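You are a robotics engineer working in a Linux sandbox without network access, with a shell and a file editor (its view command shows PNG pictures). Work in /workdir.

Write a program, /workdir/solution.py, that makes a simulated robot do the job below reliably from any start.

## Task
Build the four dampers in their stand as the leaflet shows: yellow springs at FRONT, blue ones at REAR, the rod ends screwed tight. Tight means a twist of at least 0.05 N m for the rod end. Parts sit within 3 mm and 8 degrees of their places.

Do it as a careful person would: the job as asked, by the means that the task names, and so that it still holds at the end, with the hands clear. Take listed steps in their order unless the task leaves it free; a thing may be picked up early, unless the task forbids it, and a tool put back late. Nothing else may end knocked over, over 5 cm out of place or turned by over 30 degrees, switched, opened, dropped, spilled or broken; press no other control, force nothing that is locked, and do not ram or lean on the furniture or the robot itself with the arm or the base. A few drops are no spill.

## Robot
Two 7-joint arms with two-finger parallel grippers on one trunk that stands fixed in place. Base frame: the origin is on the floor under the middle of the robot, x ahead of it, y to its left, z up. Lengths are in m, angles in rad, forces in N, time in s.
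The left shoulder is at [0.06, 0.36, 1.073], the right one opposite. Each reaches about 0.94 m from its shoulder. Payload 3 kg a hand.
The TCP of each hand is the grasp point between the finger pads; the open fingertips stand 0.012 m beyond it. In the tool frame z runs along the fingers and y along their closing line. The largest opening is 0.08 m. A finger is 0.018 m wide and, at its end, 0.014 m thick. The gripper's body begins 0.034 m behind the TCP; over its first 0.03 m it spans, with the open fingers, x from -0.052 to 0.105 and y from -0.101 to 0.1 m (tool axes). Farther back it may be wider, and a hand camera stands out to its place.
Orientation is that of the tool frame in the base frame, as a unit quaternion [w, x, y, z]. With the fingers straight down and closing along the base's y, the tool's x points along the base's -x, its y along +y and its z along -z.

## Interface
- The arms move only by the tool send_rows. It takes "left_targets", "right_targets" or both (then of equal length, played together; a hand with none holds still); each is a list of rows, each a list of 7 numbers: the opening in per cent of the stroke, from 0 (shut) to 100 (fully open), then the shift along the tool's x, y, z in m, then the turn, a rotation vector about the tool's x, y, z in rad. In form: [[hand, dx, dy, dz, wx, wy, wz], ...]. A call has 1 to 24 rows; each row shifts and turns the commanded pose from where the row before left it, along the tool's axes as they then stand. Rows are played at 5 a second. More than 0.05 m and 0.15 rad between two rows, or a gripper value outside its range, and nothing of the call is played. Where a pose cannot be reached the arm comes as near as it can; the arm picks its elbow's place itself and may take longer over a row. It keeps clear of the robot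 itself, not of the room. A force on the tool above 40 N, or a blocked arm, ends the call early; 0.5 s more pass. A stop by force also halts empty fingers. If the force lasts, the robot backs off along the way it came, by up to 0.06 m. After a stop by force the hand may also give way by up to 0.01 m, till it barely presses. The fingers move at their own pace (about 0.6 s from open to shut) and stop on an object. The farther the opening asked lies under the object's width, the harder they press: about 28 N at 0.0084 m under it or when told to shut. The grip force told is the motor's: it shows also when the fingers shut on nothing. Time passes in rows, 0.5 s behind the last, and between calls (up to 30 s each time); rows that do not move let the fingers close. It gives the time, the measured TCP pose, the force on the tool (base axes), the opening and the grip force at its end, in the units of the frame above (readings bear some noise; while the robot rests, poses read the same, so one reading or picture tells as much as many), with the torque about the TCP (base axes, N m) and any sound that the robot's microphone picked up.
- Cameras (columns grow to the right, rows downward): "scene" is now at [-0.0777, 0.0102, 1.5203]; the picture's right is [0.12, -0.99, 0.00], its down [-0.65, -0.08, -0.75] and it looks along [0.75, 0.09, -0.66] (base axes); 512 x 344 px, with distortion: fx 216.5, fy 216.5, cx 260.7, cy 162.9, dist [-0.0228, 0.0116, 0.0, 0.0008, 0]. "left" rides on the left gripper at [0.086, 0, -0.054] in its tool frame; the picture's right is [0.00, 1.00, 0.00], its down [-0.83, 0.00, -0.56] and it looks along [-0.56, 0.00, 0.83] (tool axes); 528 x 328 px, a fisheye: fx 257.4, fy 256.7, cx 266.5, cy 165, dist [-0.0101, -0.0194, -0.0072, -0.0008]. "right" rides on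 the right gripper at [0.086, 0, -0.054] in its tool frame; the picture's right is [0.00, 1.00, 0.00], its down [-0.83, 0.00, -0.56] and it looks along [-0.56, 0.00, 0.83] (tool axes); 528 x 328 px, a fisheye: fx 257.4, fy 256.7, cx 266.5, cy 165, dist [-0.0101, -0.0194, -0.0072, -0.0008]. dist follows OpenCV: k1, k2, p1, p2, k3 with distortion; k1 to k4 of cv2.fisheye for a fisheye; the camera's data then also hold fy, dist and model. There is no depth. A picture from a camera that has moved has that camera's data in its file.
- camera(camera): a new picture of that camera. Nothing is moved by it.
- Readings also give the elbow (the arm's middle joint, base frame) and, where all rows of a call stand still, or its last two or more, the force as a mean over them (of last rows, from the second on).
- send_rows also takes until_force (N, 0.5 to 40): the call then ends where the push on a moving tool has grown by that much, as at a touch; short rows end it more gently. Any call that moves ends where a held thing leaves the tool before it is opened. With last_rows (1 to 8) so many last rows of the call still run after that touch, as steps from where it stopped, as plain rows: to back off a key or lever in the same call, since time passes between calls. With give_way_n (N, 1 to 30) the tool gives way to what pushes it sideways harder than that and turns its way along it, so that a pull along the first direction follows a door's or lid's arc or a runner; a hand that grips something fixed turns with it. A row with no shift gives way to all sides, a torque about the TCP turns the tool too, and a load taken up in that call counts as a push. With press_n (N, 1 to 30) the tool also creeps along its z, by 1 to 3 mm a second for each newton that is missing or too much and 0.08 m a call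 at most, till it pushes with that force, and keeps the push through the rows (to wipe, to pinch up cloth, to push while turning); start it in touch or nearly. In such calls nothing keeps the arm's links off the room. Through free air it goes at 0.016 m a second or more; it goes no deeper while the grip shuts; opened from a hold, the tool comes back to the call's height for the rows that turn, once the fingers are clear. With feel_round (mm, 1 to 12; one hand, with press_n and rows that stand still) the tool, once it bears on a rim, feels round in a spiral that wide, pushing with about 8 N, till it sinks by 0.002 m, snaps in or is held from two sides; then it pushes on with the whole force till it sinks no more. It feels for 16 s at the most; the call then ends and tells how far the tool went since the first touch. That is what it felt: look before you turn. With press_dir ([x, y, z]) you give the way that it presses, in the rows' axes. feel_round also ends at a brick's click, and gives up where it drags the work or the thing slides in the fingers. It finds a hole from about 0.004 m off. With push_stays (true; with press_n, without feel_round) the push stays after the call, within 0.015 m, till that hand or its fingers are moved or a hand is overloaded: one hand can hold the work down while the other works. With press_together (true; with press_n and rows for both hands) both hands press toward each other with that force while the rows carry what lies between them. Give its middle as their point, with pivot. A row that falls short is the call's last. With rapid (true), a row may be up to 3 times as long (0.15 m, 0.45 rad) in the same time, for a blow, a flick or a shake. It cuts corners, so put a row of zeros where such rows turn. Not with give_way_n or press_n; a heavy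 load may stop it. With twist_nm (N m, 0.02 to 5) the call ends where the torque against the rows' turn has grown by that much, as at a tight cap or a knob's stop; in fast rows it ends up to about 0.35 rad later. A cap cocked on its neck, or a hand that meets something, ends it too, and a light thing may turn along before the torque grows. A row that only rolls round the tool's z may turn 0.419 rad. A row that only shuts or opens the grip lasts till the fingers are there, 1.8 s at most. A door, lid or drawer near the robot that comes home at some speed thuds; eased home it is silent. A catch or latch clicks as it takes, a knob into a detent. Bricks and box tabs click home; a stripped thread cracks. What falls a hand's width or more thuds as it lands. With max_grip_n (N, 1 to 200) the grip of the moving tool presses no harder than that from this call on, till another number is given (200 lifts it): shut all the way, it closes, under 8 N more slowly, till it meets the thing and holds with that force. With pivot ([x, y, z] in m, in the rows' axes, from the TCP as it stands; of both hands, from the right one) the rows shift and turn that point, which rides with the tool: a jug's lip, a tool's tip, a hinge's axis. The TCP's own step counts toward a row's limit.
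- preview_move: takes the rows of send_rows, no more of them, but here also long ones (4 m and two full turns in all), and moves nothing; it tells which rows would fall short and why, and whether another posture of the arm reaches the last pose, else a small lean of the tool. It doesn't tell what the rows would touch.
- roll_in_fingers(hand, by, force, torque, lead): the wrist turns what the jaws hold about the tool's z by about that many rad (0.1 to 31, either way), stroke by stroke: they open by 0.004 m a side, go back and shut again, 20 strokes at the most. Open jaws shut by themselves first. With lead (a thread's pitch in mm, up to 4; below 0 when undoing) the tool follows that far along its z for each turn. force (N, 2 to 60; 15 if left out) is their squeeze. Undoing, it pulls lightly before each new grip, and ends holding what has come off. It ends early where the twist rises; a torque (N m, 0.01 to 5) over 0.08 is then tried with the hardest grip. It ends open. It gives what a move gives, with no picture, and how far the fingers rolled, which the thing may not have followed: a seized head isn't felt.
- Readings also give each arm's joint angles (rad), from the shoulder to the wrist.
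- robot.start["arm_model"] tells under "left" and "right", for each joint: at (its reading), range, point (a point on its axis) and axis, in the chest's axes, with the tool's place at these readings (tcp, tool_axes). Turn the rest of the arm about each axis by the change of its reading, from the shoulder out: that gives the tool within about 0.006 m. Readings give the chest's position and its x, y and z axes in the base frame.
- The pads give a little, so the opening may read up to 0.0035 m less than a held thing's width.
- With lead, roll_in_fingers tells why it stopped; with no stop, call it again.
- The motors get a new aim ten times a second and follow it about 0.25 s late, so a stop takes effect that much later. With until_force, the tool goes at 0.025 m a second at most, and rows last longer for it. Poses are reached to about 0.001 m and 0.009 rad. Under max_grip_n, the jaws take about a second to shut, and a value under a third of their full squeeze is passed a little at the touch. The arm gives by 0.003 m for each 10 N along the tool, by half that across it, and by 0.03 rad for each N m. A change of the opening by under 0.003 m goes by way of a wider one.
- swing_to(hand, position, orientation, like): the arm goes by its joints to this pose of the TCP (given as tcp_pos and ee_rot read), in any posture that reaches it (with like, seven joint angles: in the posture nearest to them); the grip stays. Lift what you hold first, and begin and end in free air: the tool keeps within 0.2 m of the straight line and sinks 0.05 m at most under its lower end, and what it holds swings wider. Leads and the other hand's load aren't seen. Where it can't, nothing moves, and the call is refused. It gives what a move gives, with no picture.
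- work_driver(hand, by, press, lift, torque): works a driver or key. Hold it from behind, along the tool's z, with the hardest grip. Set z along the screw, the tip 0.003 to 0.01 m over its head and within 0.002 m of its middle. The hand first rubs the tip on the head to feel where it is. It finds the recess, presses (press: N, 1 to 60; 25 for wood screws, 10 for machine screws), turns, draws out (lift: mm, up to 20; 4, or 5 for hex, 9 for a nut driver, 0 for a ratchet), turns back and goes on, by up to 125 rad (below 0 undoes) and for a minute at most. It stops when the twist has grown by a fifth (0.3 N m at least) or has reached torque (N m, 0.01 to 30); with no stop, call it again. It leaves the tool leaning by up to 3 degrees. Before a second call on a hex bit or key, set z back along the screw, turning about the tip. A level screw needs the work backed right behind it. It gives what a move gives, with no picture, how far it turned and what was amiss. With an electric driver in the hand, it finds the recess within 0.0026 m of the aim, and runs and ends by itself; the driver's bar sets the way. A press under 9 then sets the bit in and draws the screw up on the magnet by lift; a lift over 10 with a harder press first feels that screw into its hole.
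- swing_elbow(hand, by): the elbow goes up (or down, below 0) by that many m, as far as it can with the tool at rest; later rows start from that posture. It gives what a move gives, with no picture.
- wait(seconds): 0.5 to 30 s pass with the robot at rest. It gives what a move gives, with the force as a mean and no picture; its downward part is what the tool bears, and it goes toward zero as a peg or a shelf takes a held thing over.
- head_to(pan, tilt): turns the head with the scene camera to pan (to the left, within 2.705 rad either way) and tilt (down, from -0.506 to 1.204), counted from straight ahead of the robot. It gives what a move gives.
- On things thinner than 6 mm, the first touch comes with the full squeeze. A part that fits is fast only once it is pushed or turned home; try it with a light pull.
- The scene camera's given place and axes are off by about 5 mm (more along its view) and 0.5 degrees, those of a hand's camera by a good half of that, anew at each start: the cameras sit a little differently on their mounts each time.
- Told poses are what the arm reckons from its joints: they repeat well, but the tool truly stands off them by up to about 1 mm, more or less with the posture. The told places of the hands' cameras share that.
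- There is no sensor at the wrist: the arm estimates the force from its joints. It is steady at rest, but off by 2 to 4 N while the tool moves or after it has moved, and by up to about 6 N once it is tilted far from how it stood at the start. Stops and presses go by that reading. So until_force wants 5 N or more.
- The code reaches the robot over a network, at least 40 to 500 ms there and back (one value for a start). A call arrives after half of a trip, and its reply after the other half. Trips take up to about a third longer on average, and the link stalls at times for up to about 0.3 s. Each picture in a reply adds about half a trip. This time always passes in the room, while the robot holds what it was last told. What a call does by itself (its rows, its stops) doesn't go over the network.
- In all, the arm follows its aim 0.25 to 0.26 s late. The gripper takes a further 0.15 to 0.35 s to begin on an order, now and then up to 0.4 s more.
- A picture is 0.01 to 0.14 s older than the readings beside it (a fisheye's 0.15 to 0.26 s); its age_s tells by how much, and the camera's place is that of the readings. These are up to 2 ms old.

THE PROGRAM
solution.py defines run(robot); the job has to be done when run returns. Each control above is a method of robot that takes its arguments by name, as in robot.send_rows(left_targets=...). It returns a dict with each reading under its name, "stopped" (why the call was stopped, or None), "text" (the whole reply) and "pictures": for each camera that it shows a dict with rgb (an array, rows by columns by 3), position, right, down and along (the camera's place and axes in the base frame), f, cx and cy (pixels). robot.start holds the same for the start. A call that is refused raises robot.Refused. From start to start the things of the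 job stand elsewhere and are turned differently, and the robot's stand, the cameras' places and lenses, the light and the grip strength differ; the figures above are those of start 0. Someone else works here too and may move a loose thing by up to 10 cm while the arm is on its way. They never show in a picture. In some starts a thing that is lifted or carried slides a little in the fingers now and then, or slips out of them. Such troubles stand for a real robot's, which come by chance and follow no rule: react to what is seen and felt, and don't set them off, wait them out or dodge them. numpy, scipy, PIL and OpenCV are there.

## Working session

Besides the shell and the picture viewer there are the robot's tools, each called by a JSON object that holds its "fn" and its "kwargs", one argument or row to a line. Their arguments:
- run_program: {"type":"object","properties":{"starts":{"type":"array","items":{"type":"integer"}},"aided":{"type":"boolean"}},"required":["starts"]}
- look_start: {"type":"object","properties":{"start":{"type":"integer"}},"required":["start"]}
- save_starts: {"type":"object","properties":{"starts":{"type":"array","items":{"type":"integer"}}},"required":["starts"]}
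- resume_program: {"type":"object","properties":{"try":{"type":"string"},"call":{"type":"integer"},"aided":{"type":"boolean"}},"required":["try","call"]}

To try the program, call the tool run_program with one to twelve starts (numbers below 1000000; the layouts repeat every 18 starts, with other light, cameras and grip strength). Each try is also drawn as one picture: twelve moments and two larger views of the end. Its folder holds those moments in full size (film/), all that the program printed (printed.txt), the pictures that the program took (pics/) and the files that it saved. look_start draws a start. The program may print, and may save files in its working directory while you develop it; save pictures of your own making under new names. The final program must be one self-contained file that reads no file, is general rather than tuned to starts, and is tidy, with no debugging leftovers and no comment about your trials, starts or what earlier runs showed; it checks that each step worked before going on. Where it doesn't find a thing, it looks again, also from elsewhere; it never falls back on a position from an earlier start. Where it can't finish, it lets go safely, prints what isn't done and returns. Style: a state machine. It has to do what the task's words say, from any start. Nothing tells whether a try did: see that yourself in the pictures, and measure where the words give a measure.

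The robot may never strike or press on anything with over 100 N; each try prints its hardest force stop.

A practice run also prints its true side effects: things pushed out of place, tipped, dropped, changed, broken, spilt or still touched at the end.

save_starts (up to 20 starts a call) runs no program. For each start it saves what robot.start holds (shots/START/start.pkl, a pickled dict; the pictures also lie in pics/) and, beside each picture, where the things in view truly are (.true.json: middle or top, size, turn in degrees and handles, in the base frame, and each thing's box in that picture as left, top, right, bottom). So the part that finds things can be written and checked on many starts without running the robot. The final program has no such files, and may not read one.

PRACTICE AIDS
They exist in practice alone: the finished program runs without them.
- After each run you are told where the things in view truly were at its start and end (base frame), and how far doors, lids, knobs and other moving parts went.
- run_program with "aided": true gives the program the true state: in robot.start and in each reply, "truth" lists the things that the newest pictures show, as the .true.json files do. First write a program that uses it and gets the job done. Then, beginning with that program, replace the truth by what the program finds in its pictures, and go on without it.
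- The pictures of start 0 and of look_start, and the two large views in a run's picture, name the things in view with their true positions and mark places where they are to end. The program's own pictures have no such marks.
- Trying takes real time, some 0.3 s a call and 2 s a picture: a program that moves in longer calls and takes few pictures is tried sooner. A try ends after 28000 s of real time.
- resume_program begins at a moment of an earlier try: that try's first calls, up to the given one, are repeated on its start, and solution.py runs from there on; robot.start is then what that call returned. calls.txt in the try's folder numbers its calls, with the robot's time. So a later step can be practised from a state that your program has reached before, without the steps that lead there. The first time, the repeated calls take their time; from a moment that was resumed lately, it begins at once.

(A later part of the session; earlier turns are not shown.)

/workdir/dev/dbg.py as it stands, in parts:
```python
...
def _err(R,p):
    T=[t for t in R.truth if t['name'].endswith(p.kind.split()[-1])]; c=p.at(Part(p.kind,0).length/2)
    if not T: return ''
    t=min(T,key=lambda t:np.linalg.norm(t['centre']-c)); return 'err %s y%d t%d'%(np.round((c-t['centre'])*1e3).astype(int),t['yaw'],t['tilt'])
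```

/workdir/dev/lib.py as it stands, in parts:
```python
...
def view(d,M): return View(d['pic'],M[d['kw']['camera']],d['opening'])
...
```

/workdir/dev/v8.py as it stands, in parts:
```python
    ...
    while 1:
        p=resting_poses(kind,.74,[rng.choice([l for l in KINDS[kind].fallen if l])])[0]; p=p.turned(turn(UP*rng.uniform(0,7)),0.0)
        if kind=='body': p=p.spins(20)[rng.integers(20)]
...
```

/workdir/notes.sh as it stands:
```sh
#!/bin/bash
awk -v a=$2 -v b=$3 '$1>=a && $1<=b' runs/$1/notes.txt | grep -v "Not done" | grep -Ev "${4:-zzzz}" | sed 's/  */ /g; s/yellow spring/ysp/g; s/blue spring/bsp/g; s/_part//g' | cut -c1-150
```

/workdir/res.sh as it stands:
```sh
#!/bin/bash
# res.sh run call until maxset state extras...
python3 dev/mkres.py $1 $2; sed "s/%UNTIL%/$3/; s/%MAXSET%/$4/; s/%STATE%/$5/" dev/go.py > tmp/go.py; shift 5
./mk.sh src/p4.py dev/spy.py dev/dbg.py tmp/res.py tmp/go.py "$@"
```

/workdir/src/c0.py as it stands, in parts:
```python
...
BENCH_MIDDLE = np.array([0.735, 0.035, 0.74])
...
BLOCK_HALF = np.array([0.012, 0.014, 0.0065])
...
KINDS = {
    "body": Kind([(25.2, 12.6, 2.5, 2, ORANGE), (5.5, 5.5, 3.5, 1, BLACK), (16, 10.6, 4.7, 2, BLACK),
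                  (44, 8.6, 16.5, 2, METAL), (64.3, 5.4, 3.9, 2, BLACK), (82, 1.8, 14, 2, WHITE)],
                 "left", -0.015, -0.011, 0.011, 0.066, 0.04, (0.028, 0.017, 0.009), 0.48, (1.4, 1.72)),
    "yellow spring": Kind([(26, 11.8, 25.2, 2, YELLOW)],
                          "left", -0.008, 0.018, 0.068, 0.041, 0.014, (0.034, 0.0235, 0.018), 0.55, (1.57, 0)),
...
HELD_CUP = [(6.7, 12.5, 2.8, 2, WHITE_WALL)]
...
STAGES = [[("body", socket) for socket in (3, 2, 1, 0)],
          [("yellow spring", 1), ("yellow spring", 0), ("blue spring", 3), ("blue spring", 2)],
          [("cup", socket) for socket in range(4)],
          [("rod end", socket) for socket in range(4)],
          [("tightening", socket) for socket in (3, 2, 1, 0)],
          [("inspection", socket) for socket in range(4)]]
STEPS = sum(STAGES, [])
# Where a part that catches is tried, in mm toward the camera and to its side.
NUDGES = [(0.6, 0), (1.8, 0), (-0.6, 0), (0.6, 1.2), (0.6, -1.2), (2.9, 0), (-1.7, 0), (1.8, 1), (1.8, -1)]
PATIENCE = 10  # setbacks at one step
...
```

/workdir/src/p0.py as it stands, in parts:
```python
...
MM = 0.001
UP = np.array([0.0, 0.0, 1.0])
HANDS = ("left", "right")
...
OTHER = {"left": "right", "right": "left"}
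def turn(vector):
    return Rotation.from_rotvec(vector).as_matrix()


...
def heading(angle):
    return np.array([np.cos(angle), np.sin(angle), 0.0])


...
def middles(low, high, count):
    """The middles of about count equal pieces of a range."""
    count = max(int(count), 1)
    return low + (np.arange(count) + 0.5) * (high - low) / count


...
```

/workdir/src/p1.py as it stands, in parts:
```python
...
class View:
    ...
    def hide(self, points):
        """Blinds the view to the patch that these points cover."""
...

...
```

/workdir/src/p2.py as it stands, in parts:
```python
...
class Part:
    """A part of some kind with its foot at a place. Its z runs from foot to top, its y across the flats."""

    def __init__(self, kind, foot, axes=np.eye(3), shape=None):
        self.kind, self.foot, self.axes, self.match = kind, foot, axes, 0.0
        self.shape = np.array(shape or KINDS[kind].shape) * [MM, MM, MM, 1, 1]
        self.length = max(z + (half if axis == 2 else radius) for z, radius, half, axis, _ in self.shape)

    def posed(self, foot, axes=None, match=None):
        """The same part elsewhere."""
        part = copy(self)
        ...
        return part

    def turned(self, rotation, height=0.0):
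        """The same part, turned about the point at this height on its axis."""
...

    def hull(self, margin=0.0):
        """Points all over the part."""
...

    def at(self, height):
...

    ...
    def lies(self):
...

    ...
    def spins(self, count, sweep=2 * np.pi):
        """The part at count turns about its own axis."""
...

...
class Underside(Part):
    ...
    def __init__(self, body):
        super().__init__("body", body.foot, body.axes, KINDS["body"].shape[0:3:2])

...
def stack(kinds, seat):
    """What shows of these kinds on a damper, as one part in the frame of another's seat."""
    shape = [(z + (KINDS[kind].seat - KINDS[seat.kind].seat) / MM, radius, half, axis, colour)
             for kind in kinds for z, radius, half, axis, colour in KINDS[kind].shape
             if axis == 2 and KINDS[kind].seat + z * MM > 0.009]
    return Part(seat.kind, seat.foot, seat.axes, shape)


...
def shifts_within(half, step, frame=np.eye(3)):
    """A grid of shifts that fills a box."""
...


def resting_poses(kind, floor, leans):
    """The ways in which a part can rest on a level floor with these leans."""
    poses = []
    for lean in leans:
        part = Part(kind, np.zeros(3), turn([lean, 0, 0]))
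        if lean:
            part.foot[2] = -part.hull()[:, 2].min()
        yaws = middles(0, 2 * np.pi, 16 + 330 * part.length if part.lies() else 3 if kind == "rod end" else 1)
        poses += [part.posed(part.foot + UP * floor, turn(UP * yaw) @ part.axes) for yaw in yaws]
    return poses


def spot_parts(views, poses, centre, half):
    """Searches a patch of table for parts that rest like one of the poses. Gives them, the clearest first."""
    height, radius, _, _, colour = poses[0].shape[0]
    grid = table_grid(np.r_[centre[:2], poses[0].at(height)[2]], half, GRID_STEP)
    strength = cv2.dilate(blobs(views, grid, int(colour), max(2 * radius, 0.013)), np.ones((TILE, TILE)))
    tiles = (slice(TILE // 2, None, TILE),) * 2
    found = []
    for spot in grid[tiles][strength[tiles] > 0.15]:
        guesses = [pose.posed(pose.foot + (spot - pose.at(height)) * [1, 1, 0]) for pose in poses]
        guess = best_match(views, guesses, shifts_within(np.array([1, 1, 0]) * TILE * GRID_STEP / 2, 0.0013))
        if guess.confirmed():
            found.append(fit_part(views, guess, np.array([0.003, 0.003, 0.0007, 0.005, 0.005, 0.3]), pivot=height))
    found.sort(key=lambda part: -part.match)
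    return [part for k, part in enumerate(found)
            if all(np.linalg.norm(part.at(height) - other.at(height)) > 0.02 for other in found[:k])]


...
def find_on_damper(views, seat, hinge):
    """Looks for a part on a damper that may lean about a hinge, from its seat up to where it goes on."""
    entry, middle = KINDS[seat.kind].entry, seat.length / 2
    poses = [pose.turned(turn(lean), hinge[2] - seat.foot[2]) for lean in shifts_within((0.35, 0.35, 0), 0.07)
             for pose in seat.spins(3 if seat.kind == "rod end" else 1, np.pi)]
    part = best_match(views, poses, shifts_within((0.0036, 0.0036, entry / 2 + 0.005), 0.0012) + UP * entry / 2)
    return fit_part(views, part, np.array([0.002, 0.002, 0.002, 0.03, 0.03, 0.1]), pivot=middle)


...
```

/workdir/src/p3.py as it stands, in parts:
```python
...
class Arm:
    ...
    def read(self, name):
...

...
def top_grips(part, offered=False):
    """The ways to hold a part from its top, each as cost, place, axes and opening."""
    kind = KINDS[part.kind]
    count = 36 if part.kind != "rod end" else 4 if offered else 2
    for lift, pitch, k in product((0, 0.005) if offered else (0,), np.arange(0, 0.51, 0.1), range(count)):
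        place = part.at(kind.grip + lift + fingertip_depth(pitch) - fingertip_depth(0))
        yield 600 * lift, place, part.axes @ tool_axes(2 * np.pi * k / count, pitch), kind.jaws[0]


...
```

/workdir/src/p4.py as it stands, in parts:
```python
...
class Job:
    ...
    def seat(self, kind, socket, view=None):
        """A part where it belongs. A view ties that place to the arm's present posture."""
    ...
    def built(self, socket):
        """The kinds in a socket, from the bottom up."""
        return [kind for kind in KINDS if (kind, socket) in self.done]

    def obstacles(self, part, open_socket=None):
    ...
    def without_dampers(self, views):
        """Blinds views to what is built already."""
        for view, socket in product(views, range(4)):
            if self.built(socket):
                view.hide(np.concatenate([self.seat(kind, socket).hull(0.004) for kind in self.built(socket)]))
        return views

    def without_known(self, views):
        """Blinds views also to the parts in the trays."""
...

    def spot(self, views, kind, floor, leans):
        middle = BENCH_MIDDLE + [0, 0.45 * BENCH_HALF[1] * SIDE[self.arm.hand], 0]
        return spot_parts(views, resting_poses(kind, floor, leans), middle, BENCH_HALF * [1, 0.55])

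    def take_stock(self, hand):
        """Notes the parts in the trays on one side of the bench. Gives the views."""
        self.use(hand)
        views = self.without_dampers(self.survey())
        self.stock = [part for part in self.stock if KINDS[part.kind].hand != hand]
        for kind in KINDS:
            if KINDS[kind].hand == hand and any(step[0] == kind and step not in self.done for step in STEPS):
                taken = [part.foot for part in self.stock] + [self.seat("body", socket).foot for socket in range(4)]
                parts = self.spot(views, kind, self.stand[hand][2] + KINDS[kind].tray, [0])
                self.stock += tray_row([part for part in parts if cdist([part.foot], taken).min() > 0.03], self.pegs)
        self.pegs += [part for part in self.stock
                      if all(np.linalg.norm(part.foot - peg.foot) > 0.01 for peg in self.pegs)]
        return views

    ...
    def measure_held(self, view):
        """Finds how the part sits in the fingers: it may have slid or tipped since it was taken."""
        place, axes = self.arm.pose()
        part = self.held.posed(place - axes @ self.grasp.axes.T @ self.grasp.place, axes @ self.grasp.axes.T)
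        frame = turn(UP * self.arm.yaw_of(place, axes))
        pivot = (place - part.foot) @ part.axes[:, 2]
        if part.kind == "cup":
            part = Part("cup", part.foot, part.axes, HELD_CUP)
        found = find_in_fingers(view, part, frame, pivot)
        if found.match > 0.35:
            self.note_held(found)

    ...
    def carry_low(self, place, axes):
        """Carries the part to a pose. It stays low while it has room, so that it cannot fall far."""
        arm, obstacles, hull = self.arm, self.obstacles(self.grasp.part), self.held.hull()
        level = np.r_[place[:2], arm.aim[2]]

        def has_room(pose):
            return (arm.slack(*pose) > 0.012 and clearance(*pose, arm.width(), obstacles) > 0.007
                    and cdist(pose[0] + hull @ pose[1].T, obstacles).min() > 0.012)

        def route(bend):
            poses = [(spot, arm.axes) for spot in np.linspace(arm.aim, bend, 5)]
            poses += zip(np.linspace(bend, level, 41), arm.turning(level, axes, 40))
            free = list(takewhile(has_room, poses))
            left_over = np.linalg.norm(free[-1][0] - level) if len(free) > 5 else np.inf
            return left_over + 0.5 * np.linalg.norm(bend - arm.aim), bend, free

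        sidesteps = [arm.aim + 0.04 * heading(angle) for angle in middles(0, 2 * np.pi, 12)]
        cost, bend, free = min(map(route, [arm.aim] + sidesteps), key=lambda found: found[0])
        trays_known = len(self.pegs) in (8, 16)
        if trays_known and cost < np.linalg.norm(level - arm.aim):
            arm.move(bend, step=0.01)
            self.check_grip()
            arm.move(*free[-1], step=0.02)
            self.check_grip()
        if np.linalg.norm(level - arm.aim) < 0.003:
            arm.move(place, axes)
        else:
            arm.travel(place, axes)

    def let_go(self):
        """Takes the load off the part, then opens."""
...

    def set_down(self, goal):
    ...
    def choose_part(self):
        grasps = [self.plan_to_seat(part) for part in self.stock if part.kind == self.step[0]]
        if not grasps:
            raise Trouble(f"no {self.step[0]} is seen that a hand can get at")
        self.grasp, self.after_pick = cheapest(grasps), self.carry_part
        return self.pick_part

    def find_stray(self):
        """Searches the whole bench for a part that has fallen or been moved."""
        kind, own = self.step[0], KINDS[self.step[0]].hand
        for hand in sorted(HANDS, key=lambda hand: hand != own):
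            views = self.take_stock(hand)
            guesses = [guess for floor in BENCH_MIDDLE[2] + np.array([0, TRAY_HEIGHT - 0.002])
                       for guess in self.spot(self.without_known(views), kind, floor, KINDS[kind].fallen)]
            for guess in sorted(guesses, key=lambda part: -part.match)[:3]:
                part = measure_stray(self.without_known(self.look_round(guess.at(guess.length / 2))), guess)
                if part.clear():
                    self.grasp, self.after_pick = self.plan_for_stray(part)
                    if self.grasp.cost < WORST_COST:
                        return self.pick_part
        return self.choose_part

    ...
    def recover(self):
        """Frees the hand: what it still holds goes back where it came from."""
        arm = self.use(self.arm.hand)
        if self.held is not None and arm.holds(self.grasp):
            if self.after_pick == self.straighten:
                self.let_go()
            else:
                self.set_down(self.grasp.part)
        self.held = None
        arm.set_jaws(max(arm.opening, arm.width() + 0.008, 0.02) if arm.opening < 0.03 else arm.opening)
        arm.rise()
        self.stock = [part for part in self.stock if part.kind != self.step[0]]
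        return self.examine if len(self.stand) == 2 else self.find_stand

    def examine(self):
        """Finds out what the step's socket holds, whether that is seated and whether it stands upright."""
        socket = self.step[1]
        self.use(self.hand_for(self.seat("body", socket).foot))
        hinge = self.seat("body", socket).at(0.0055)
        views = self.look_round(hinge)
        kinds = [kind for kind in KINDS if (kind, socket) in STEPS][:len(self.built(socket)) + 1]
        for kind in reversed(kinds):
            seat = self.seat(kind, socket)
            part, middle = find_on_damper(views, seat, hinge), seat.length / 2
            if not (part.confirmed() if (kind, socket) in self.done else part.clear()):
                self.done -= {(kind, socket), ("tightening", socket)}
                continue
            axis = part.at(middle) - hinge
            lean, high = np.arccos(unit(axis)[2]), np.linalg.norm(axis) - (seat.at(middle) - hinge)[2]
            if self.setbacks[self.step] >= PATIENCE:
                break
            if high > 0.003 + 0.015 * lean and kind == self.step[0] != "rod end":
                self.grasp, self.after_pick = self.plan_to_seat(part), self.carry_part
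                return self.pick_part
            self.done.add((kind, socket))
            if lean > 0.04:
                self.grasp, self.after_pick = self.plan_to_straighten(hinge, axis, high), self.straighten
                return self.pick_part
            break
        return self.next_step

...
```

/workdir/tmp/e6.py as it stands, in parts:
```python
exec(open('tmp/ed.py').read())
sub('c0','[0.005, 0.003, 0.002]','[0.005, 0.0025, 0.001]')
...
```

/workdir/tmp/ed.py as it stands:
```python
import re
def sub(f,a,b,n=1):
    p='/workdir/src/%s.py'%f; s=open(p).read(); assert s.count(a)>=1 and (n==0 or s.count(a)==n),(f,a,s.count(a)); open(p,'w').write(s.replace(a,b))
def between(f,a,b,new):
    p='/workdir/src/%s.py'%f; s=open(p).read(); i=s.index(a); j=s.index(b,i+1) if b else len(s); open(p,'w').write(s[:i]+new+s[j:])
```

```bash
cd /workdir && cp -r src tmp/src_0150 && cat > tmp/e.py <<'E'
exec(open('tmp/ed.py').read())
import re
sub('p2','''    def __init__(self, kind, foot, axes=np.eye(3), shape=None):
        self.kind, self.foot, self.axes, self.match = kind, foot, axes, 0.0
        self.shape = np.array(shape or KINDS[kind].shape) * [MM, MM, MM, 1, 1]
''','''    def __init__(self, kind, foot=np.zeros(3), axes=np.eye(3), **changes):
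        self.kind, self.foot, self.axes, self.match = kind, foot, axes, 0.0
        self.spec = KINDS[kind]._replace(**changes)
        self.shape = np.array(self.spec.shape) * [MM, MM, MM, 1, 1]
''')
for f in ('p2','p3','p4'):
    s=open('src/%s.py'%f).read(); s=re.sub(r'KINDS\[((?:\w+\.)*\w+)\.kind\]',r'\1.spec',s); open('src/%s.py'%f,'w').write(s)
sub('p2','body.axes, KINDS["body"].shape[0:3:2])','body.axes, shape=KINDS["body"].shape[0:3:2])')
sub('p2','''    return Part(seat.kind, seat.foot, seat.axes, shape)
''','''    return Part(seat.kind, seat.foot, seat.axes, shape=shape)


def whole_damper(spring):
    """A body that carries all its parts. It is taken up by its spring and put in by its cup."""
    shape = KINDS["body"].shape[:3] + stack([spring, "cup", "rod end"], Part("body")).spec.shape
    return Part("body", shape=shape, grip=0.09, jaws=KINDS[spring].jaws, fallen=(1.57, 1.4, 1.72))
''')
sub('p4','part = Part("cup", part.foot, part.axes, HELD_CUP)','part = Part("cup", part.foot, part.axes, shape=HELD_CUP)')
between('p2','def resting_poses(kind','def spot_parts','''def resting_poses(sample, floor, leans):
    """The ways in which a part like the sample can rest on a level floor with these leans."""
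    poses = []
    for lean in leans:
        part = sample.posed(np.zeros(3), turn([lean, 0, 0]))
        if lean:
            part.foot[2] = -part.hull()[:, 2].min()
        yaws = middles(0, 2 * np.pi, 16 + 330 * part.length if part.lies() else 3 if part.kind == "rod end" else 1)
        poses += [part.posed(part.foot + UP * floor, turn(UP * yaw) @ part.axes) for yaw in yaws]
    return poses


''')
sub('p3','''    kind = part.spec
    count = 36''','''    count = 36''')
sub('p3','part.at(kind.grip + lift','part.at(part.spec.grip + lift')
sub('p3','pitch), kind.jaws[0]','pitch), part.spec.jaws[0]')
sub('p4','''    def spot(self, views, kind, floor, leans):
''','''    def spot(self, views, sample, floor, leans):
''')
sub('p4','resting_poses(kind, floor, leans)','resting_poses(sample, floor, leans)')
sub('p4','parts = self.spot(views, kind, self','parts = self.spot(views, Part(kind), self')
sub('p4','''        return [kind for kind in KINDS if (kind, socket) in self.done]
''','''        return list(takewhile(lambda kind: (kind, socket) in self.done, DAMPERS[socket]))
''')
sub('c0','''STEPS = sum(STAGES, [])
''','''STEPS = sum(STAGES, [])
DAMPERS = [[kind for kind in KINDS if (kind, socket) in STEPS] for socket in range(4)]
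''')
sub('p4','''        kinds = [kind for kind in KINDS if (kind, socket) in STEPS][:len(self.built(socket)) + 1]
''','''        kinds = DAMPERS[socket][:len(self.built(socket)) + 1]
''')
sub('p4','''                return self.pick_part
            break
        return self.next_step
''','''                return self.pick_part
            break
        if "rod end" in kinds and not self.built(socket):  # a rod end keeps a fallen damper together
            self.done |= {(kind, socket) for kind in kinds[1:]}
        return self.next_step
''')
sub('p4','''        kind, own = self.step[0], KINDS[self.step[0]].hand
        for hand in sorted(HANDS, key=lambda hand: hand != own):
''','''        kind, socket = self.step
        sample = whole_damper(DAMPERS[socket][1]) if ("rod end", socket) in self.done else Part(kind)
        for hand in (sample.spec.hand, OTHER[sample.spec.hand]):
''')
sub('p4','self.without_known(views), kind, floor, KINDS[kind].fallen)]','self.without_known(views), sample, floor, sample.spec.fallen)]')
sub('p4','''                view.hide(np.concatenate([self.seat(kind, socket).hull(0.004) for kind in self.built(socket)]))
''','''                body = self.seat("body", socket)
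                view.hide(body.at(0.0045) + shifts_within((1, 1, 1), 1, body.axes * [0.017, 0.015, BLOCK_HALF[2]]))
                view.hide(stack(self.built(socket), body).hull(0.004))
''')
sub('p4','''        sidesteps = [arm.aim + 0.04 * heading(angle) for angle in middles(0, 2 * np.pi, 12)]
''','''        sidesteps = [arm.aim + 0.04 * heading(angle) for angle in middles(0, 2 * np.pi, 12)]
        sidesteps = [spot for spot in sidesteps if spot[0] > min(arm.aim[0], BENCH_MIDDLE[0])]  # not toward the edge
''')
sub('p4','''            if self.after_pick == self.straighten:
                self.let_go()
            else:
                self.set_down(self.grasp.part)
''','''            with suppress(Trouble):
                if self.after_pick == self.straighten:
                    self.let_go()
                else:
                    self.set_down(self.grasp.part)
''')
sub('p2','''    poses = [pose.turned(turn(lean), hinge[2] - seat.foot[2]) for lean in shifts_within((0.35, 0.35, 0), 0.07)
             for pose in seat.spins(3 if seat.kind == "rod end" else 1, np.pi)]
''','''    poses = [pose.turned(turn(lean), hinge[2] - seat.foot[2]) for lean in shifts_within((0.49, 0.49, 0), 0.07)
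             for pose in seat.spins(3 if seat.kind == "rod end" else 1, np.pi) if np.linalg.norm(lean) < 0.5]
''')
E
python3 tmp/e.py; grep -n "KINDS\[" src/p[234].py | cut -c1-150; sed -i "s/resting_poses(kind,/resting_poses(Part(kind),/" dev/v8.py; sed -i 's/Part(p.kind,0).length/Part(p.kind).length/' dev/dbg.py; ./res.sh 052_start15 438 14 5 recover
```

```text
src/p2.py:8:        self.spec = KINDS[kind]._replace(**changes)
src/p2.py:104:        super().__init__("body", body.foot, body.axes, shape=KINDS["body"].shape[0:3:2])
src/p2.py:116:    shape = [(z + (KINDS[kind].seat - seat.spec.seat) / MM, radius, half, axis, colour)
src/p2.py:117:             for kind in kinds for z, radius, half, axis, colour in KINDS[kind].shape
src/p2.py:118:             if axis == 2 and KINDS[kind].seat + z * MM > 0.009]
src/p2.py:124:    shape = KINDS["body"].shape[:3] + stack([spring, "cup", "rod end"], Part("body")).spec.shape
src/p2.py:125:    return Part("body", shape=shape, grip=0.09, jaws=KINDS[spring].jaws, fallen=(1.57, 1.4, 1.72))
src/p4.py:47:        return Part(kind, stand[:3] + axes @ [(1.5 - socket) * SOCKET_PITCH, 0, KINDS[kind].seat], axes)
src/p4.py:65:            points.append(self.seat("body", socket).at(-KINDS["body"].seat) + shifts_within((0.013, 0.013, 0), 0.013))
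src/p4.py:111:            if KINDS[kind].hand == hand and any(step[0] == kind and step not in self.done for step in STEPS):
src/p4.py:113:                parts = self.spot(views, Part(kind), self.stand[hand][2] + KINDS[kind].tray, [0])
src/p4.py:356:            self.take_stock(KINDS[kind].hand)
src/p4.py:413:        self.carry_low(self.seat(*self.step).at(KINDS[self.step[0]].entry + 0.03) - axes @ self.held.foot, axes)
src/p4.py:420:        entry, axes = KINDS[kind].entry, arm.axes
```

{"fn": "resume_program", "kwargs": {
  "try": "052_start15",
  "call": 438,
  "aided": true
}}

```text
start 15: the program ran to its end; ended at 1310 s after 302 calls; force stops 0; side effects: none; picture: runs/053_start15/film.png
truly, at the start (base frame, m): damper body middle [0.775, 0.372, 0.793], turned -66.0 degrees; damper spring middle [0.672, 0.242, 0.778], turned -88.0 degrees; spring cup middle [0.658, -0.125, 0.758], turned -73.0 degrees; damper body middle [0.793, 0.332, 0.793], turned -66.0 degrees; damper spring middle [0.675, 0.154, 0.778], turned -88.0 degrees; spring cup middle [0.67, -0.167, 0.758], turned -73.0 degrees; damper body middle [0.811, 0.292, 0.793], turned -66.0 degrees; damper spring middle [0.677, 0.11, 0.778], turned -88.0 degrees; spring cup middle [0.683, -0.209, 0.758], turned -73.0 degrees; damper body middle [0.829, 0.251, 0.793], turned -66.0 degrees; damper spring middle [0.674, 0.198, 0.778], turned -88.0 degrees; spring cup middle [0.695, -0.251, 0.758], turned -73.0 degrees; rod end middle [0.615, -0.137, 0.765], turned -73.0 degrees; rod end middle [0.628, -0.179, 0.765], turned -73.0 degrees; rod end middle [0.641, -0.221, 0.765], turned -73.0 degrees; rod end middle [0.653, -0.264, 0.765], turned -73.0 degrees
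truly, at the end (base frame, m): damper body middle [0.765, -0.049, 0.797], turned -91.0 degrees; damper spring middle [0.649, 0.035, 0.795], turned -148.0 degrees; spring cup middle [0.765, -0.049, 0.832], turned -70.0 degrees; damper body middle [0.765, 0.007, 0.797], turned -90.0 degrees; damper spring middle [0.764, 0.119, 0.804], turned -55.0 degrees; spring cup middle [0.765, 0.007, 0.832], turned -41.0 degrees; damper body middle [0.649, 0.035, 0.788], turned 178.0 degrees; damper spring middle [0.765, 0.007, 0.804], turned -90.0 degrees; spring cup middle [0.649, 0.035, 0.823], turned -104.0 degrees; damper body middle [0.765, 0.119, 0.797], turned -90.0 degrees; damper spring middle [0.766, -0.049, 0.804], turned -100.0 degrees; spring cup middle [0.764, 0.12, 0.832], turned -30.0 degrees; rod end middle [0.649, 0.035, 0.847], turned -63.0 degrees; rod end middle [0.628, -0.179, 0.765], turned -74.0 degrees; rod end middle [0.64, -0.221, 0.765], turned -74.0 degrees; rod end middle [0.765, 0.119, 0.856], turned -161.0 degrees
```

```bash
cd /workdir && ./notes.sh 053_start15 0 9999 "xxx" | cut -c1-180 | tail -42
```

```text
566 insert body 1 find_in_fingers fit body m 0.62 [763.4 64.3 779.4] yaw 82 lean 0 err [-2 1 0] y169 t1
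566 insert body 1 held [19. 1.3 94.8] lean 0.1 err [-2 1 0] y169 t1
573 insert body 1 high 6.2
575 insert body 1 find_in_fingers fit body m 0.69 [768.2 65.6 778.1] yaw 106 lean 3 err [ 0 1 -2] y-169 t1
575 insert body 1 held [15.2 0.8 97.8] lean 2.5 err [ 0 1 -2] y-169 t1
584 insert body 1 high 4.9
586 insert body 1 find_in_fingers fit body m 0.68 [760.8 62.7 782.8] yaw 74 lean 1 err [-2 1 1] y159 t1
586 insert body 1 held [18. 0.6 94.4] lean 0.6 err [-2 1 1] y159 t1
592 insert body 1 high 7.7
594 insert body 1 find_in_fingers fit body m 0.63 [765. 65.1 777.7] yaw 90 lean 0 err [-1 2 -1] y175 t1
594 insert body 1 held [18.4 1.6 96.7] lean 0.3 err [-1 2 -1] y175 t1
603 insert body 1 high 3.9
605 insert body 1 find_in_fingers fit body m 0.68 [762.3 61.9 782.7] yaw 90 lean 0 err [-2 1 0] y177 t1
605 insert body 1 held [19. 0.9 94.9] lean 0.3 err [-2 1 0] y177 t1
613 insert body 1 high 6.7
615 insert body 1 find_in_fingers fit body m 0.68 [764.4 64.7 781.3] yaw 90 lean 0 err [-1 1 0] y177 t1
615 insert body 1 held [19.1 1.1 94.8] lean 0.2 err [-1 1 0] y177 t1
623 insert body 1 high 6.9
625 insert body 1 find_in_fingers fit body m 0.64 [765.8 62.5 779.3] yaw 90 lean 1 err [-1 2 -2] y176 t0
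625 insert body 1 held [18.8 1.1 96.4] lean 0.6 err [-1 2 -2] y176 t0
633 insert body 1 high 5.1
635 insert body 1 find_in_fingers fit body m 0.70 [767.3 63.9 780.5] yaw 90 lean 0 err [-1 1 -1] y177 t0
635 insert body 1 held [18.6 0.9 95.8] lean 0.1 err [-1 1 -1] y177 t0
642 insert body 1 high 5.9
644 insert body 1 find_in_fingers fit body m 0.69 [761.9 62. 781.6] yaw 90 lean 0 err [-1 1 1] y177 t0
644 insert body 1 held [17.8 0.7 94.5] lean 0.0 err [-1 1 1] y177 t0
651 insert body 1 high 6.4
653 insert body 1 find_in_fingers fit body m 0.71 [765.8 65.6 778.6] yaw 90 lean 1 err [-1 1 -1] y178 t0
653 insert body 1 held [18.3 0.8 96.9] lean 0.7 err [-1 1 -1] y178 t0
661 insert body 1 high 4.8
662 PRINT insert: the body does not go in
671 recover body 1 high -4.4
683 examine body 1 find_on_damper fit body m 0.15 [763.8 59.7 757.7] yaw 88 lean 24 err [ -2 -40 5] y-90 t0
692 pick body 1 pick fit body m 0.30 [646.9 34.1 744.6] yaw 177 lean 0 err [-2 -1 5] y178 t0
694 PRINT pick: the left hand did not get to [0.6 0. 0.8]
702 examine body 1 find_on_damper fit body m 0.22 [770.7 60.4 753.8] yaw 91 lean 23 err [ -2 -42 1] y-90 t0
711 pick body 1 pick fit body m 0.34 [647.2 34.2 744.7] yaw 177 lean 0 err [-2 -1 5] y178 t0
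713 PRINT pick: the left hand did not get to [0.6 0. 0.8]
721 examine body 1 find_on_damper fit body m 0.15 [764.6 62.2 752.1] yaw 91 lean 28 err [-12 -38 -3] y-90 t0
730 pick body 1 pick fit body m 0.43 [647.9 34.8 744.9] yaw 177 lean 0 err [-1 0 5] y178 t0
732 PRINT pick: the left hand did not get to [0.6 0. 0.8]
740 examine body 1 find_on_damper fit body m 0.22 [758.7 61.3 745.7] yaw 90 lean 25 err [ -2 -38 -8] y-90 t0
```

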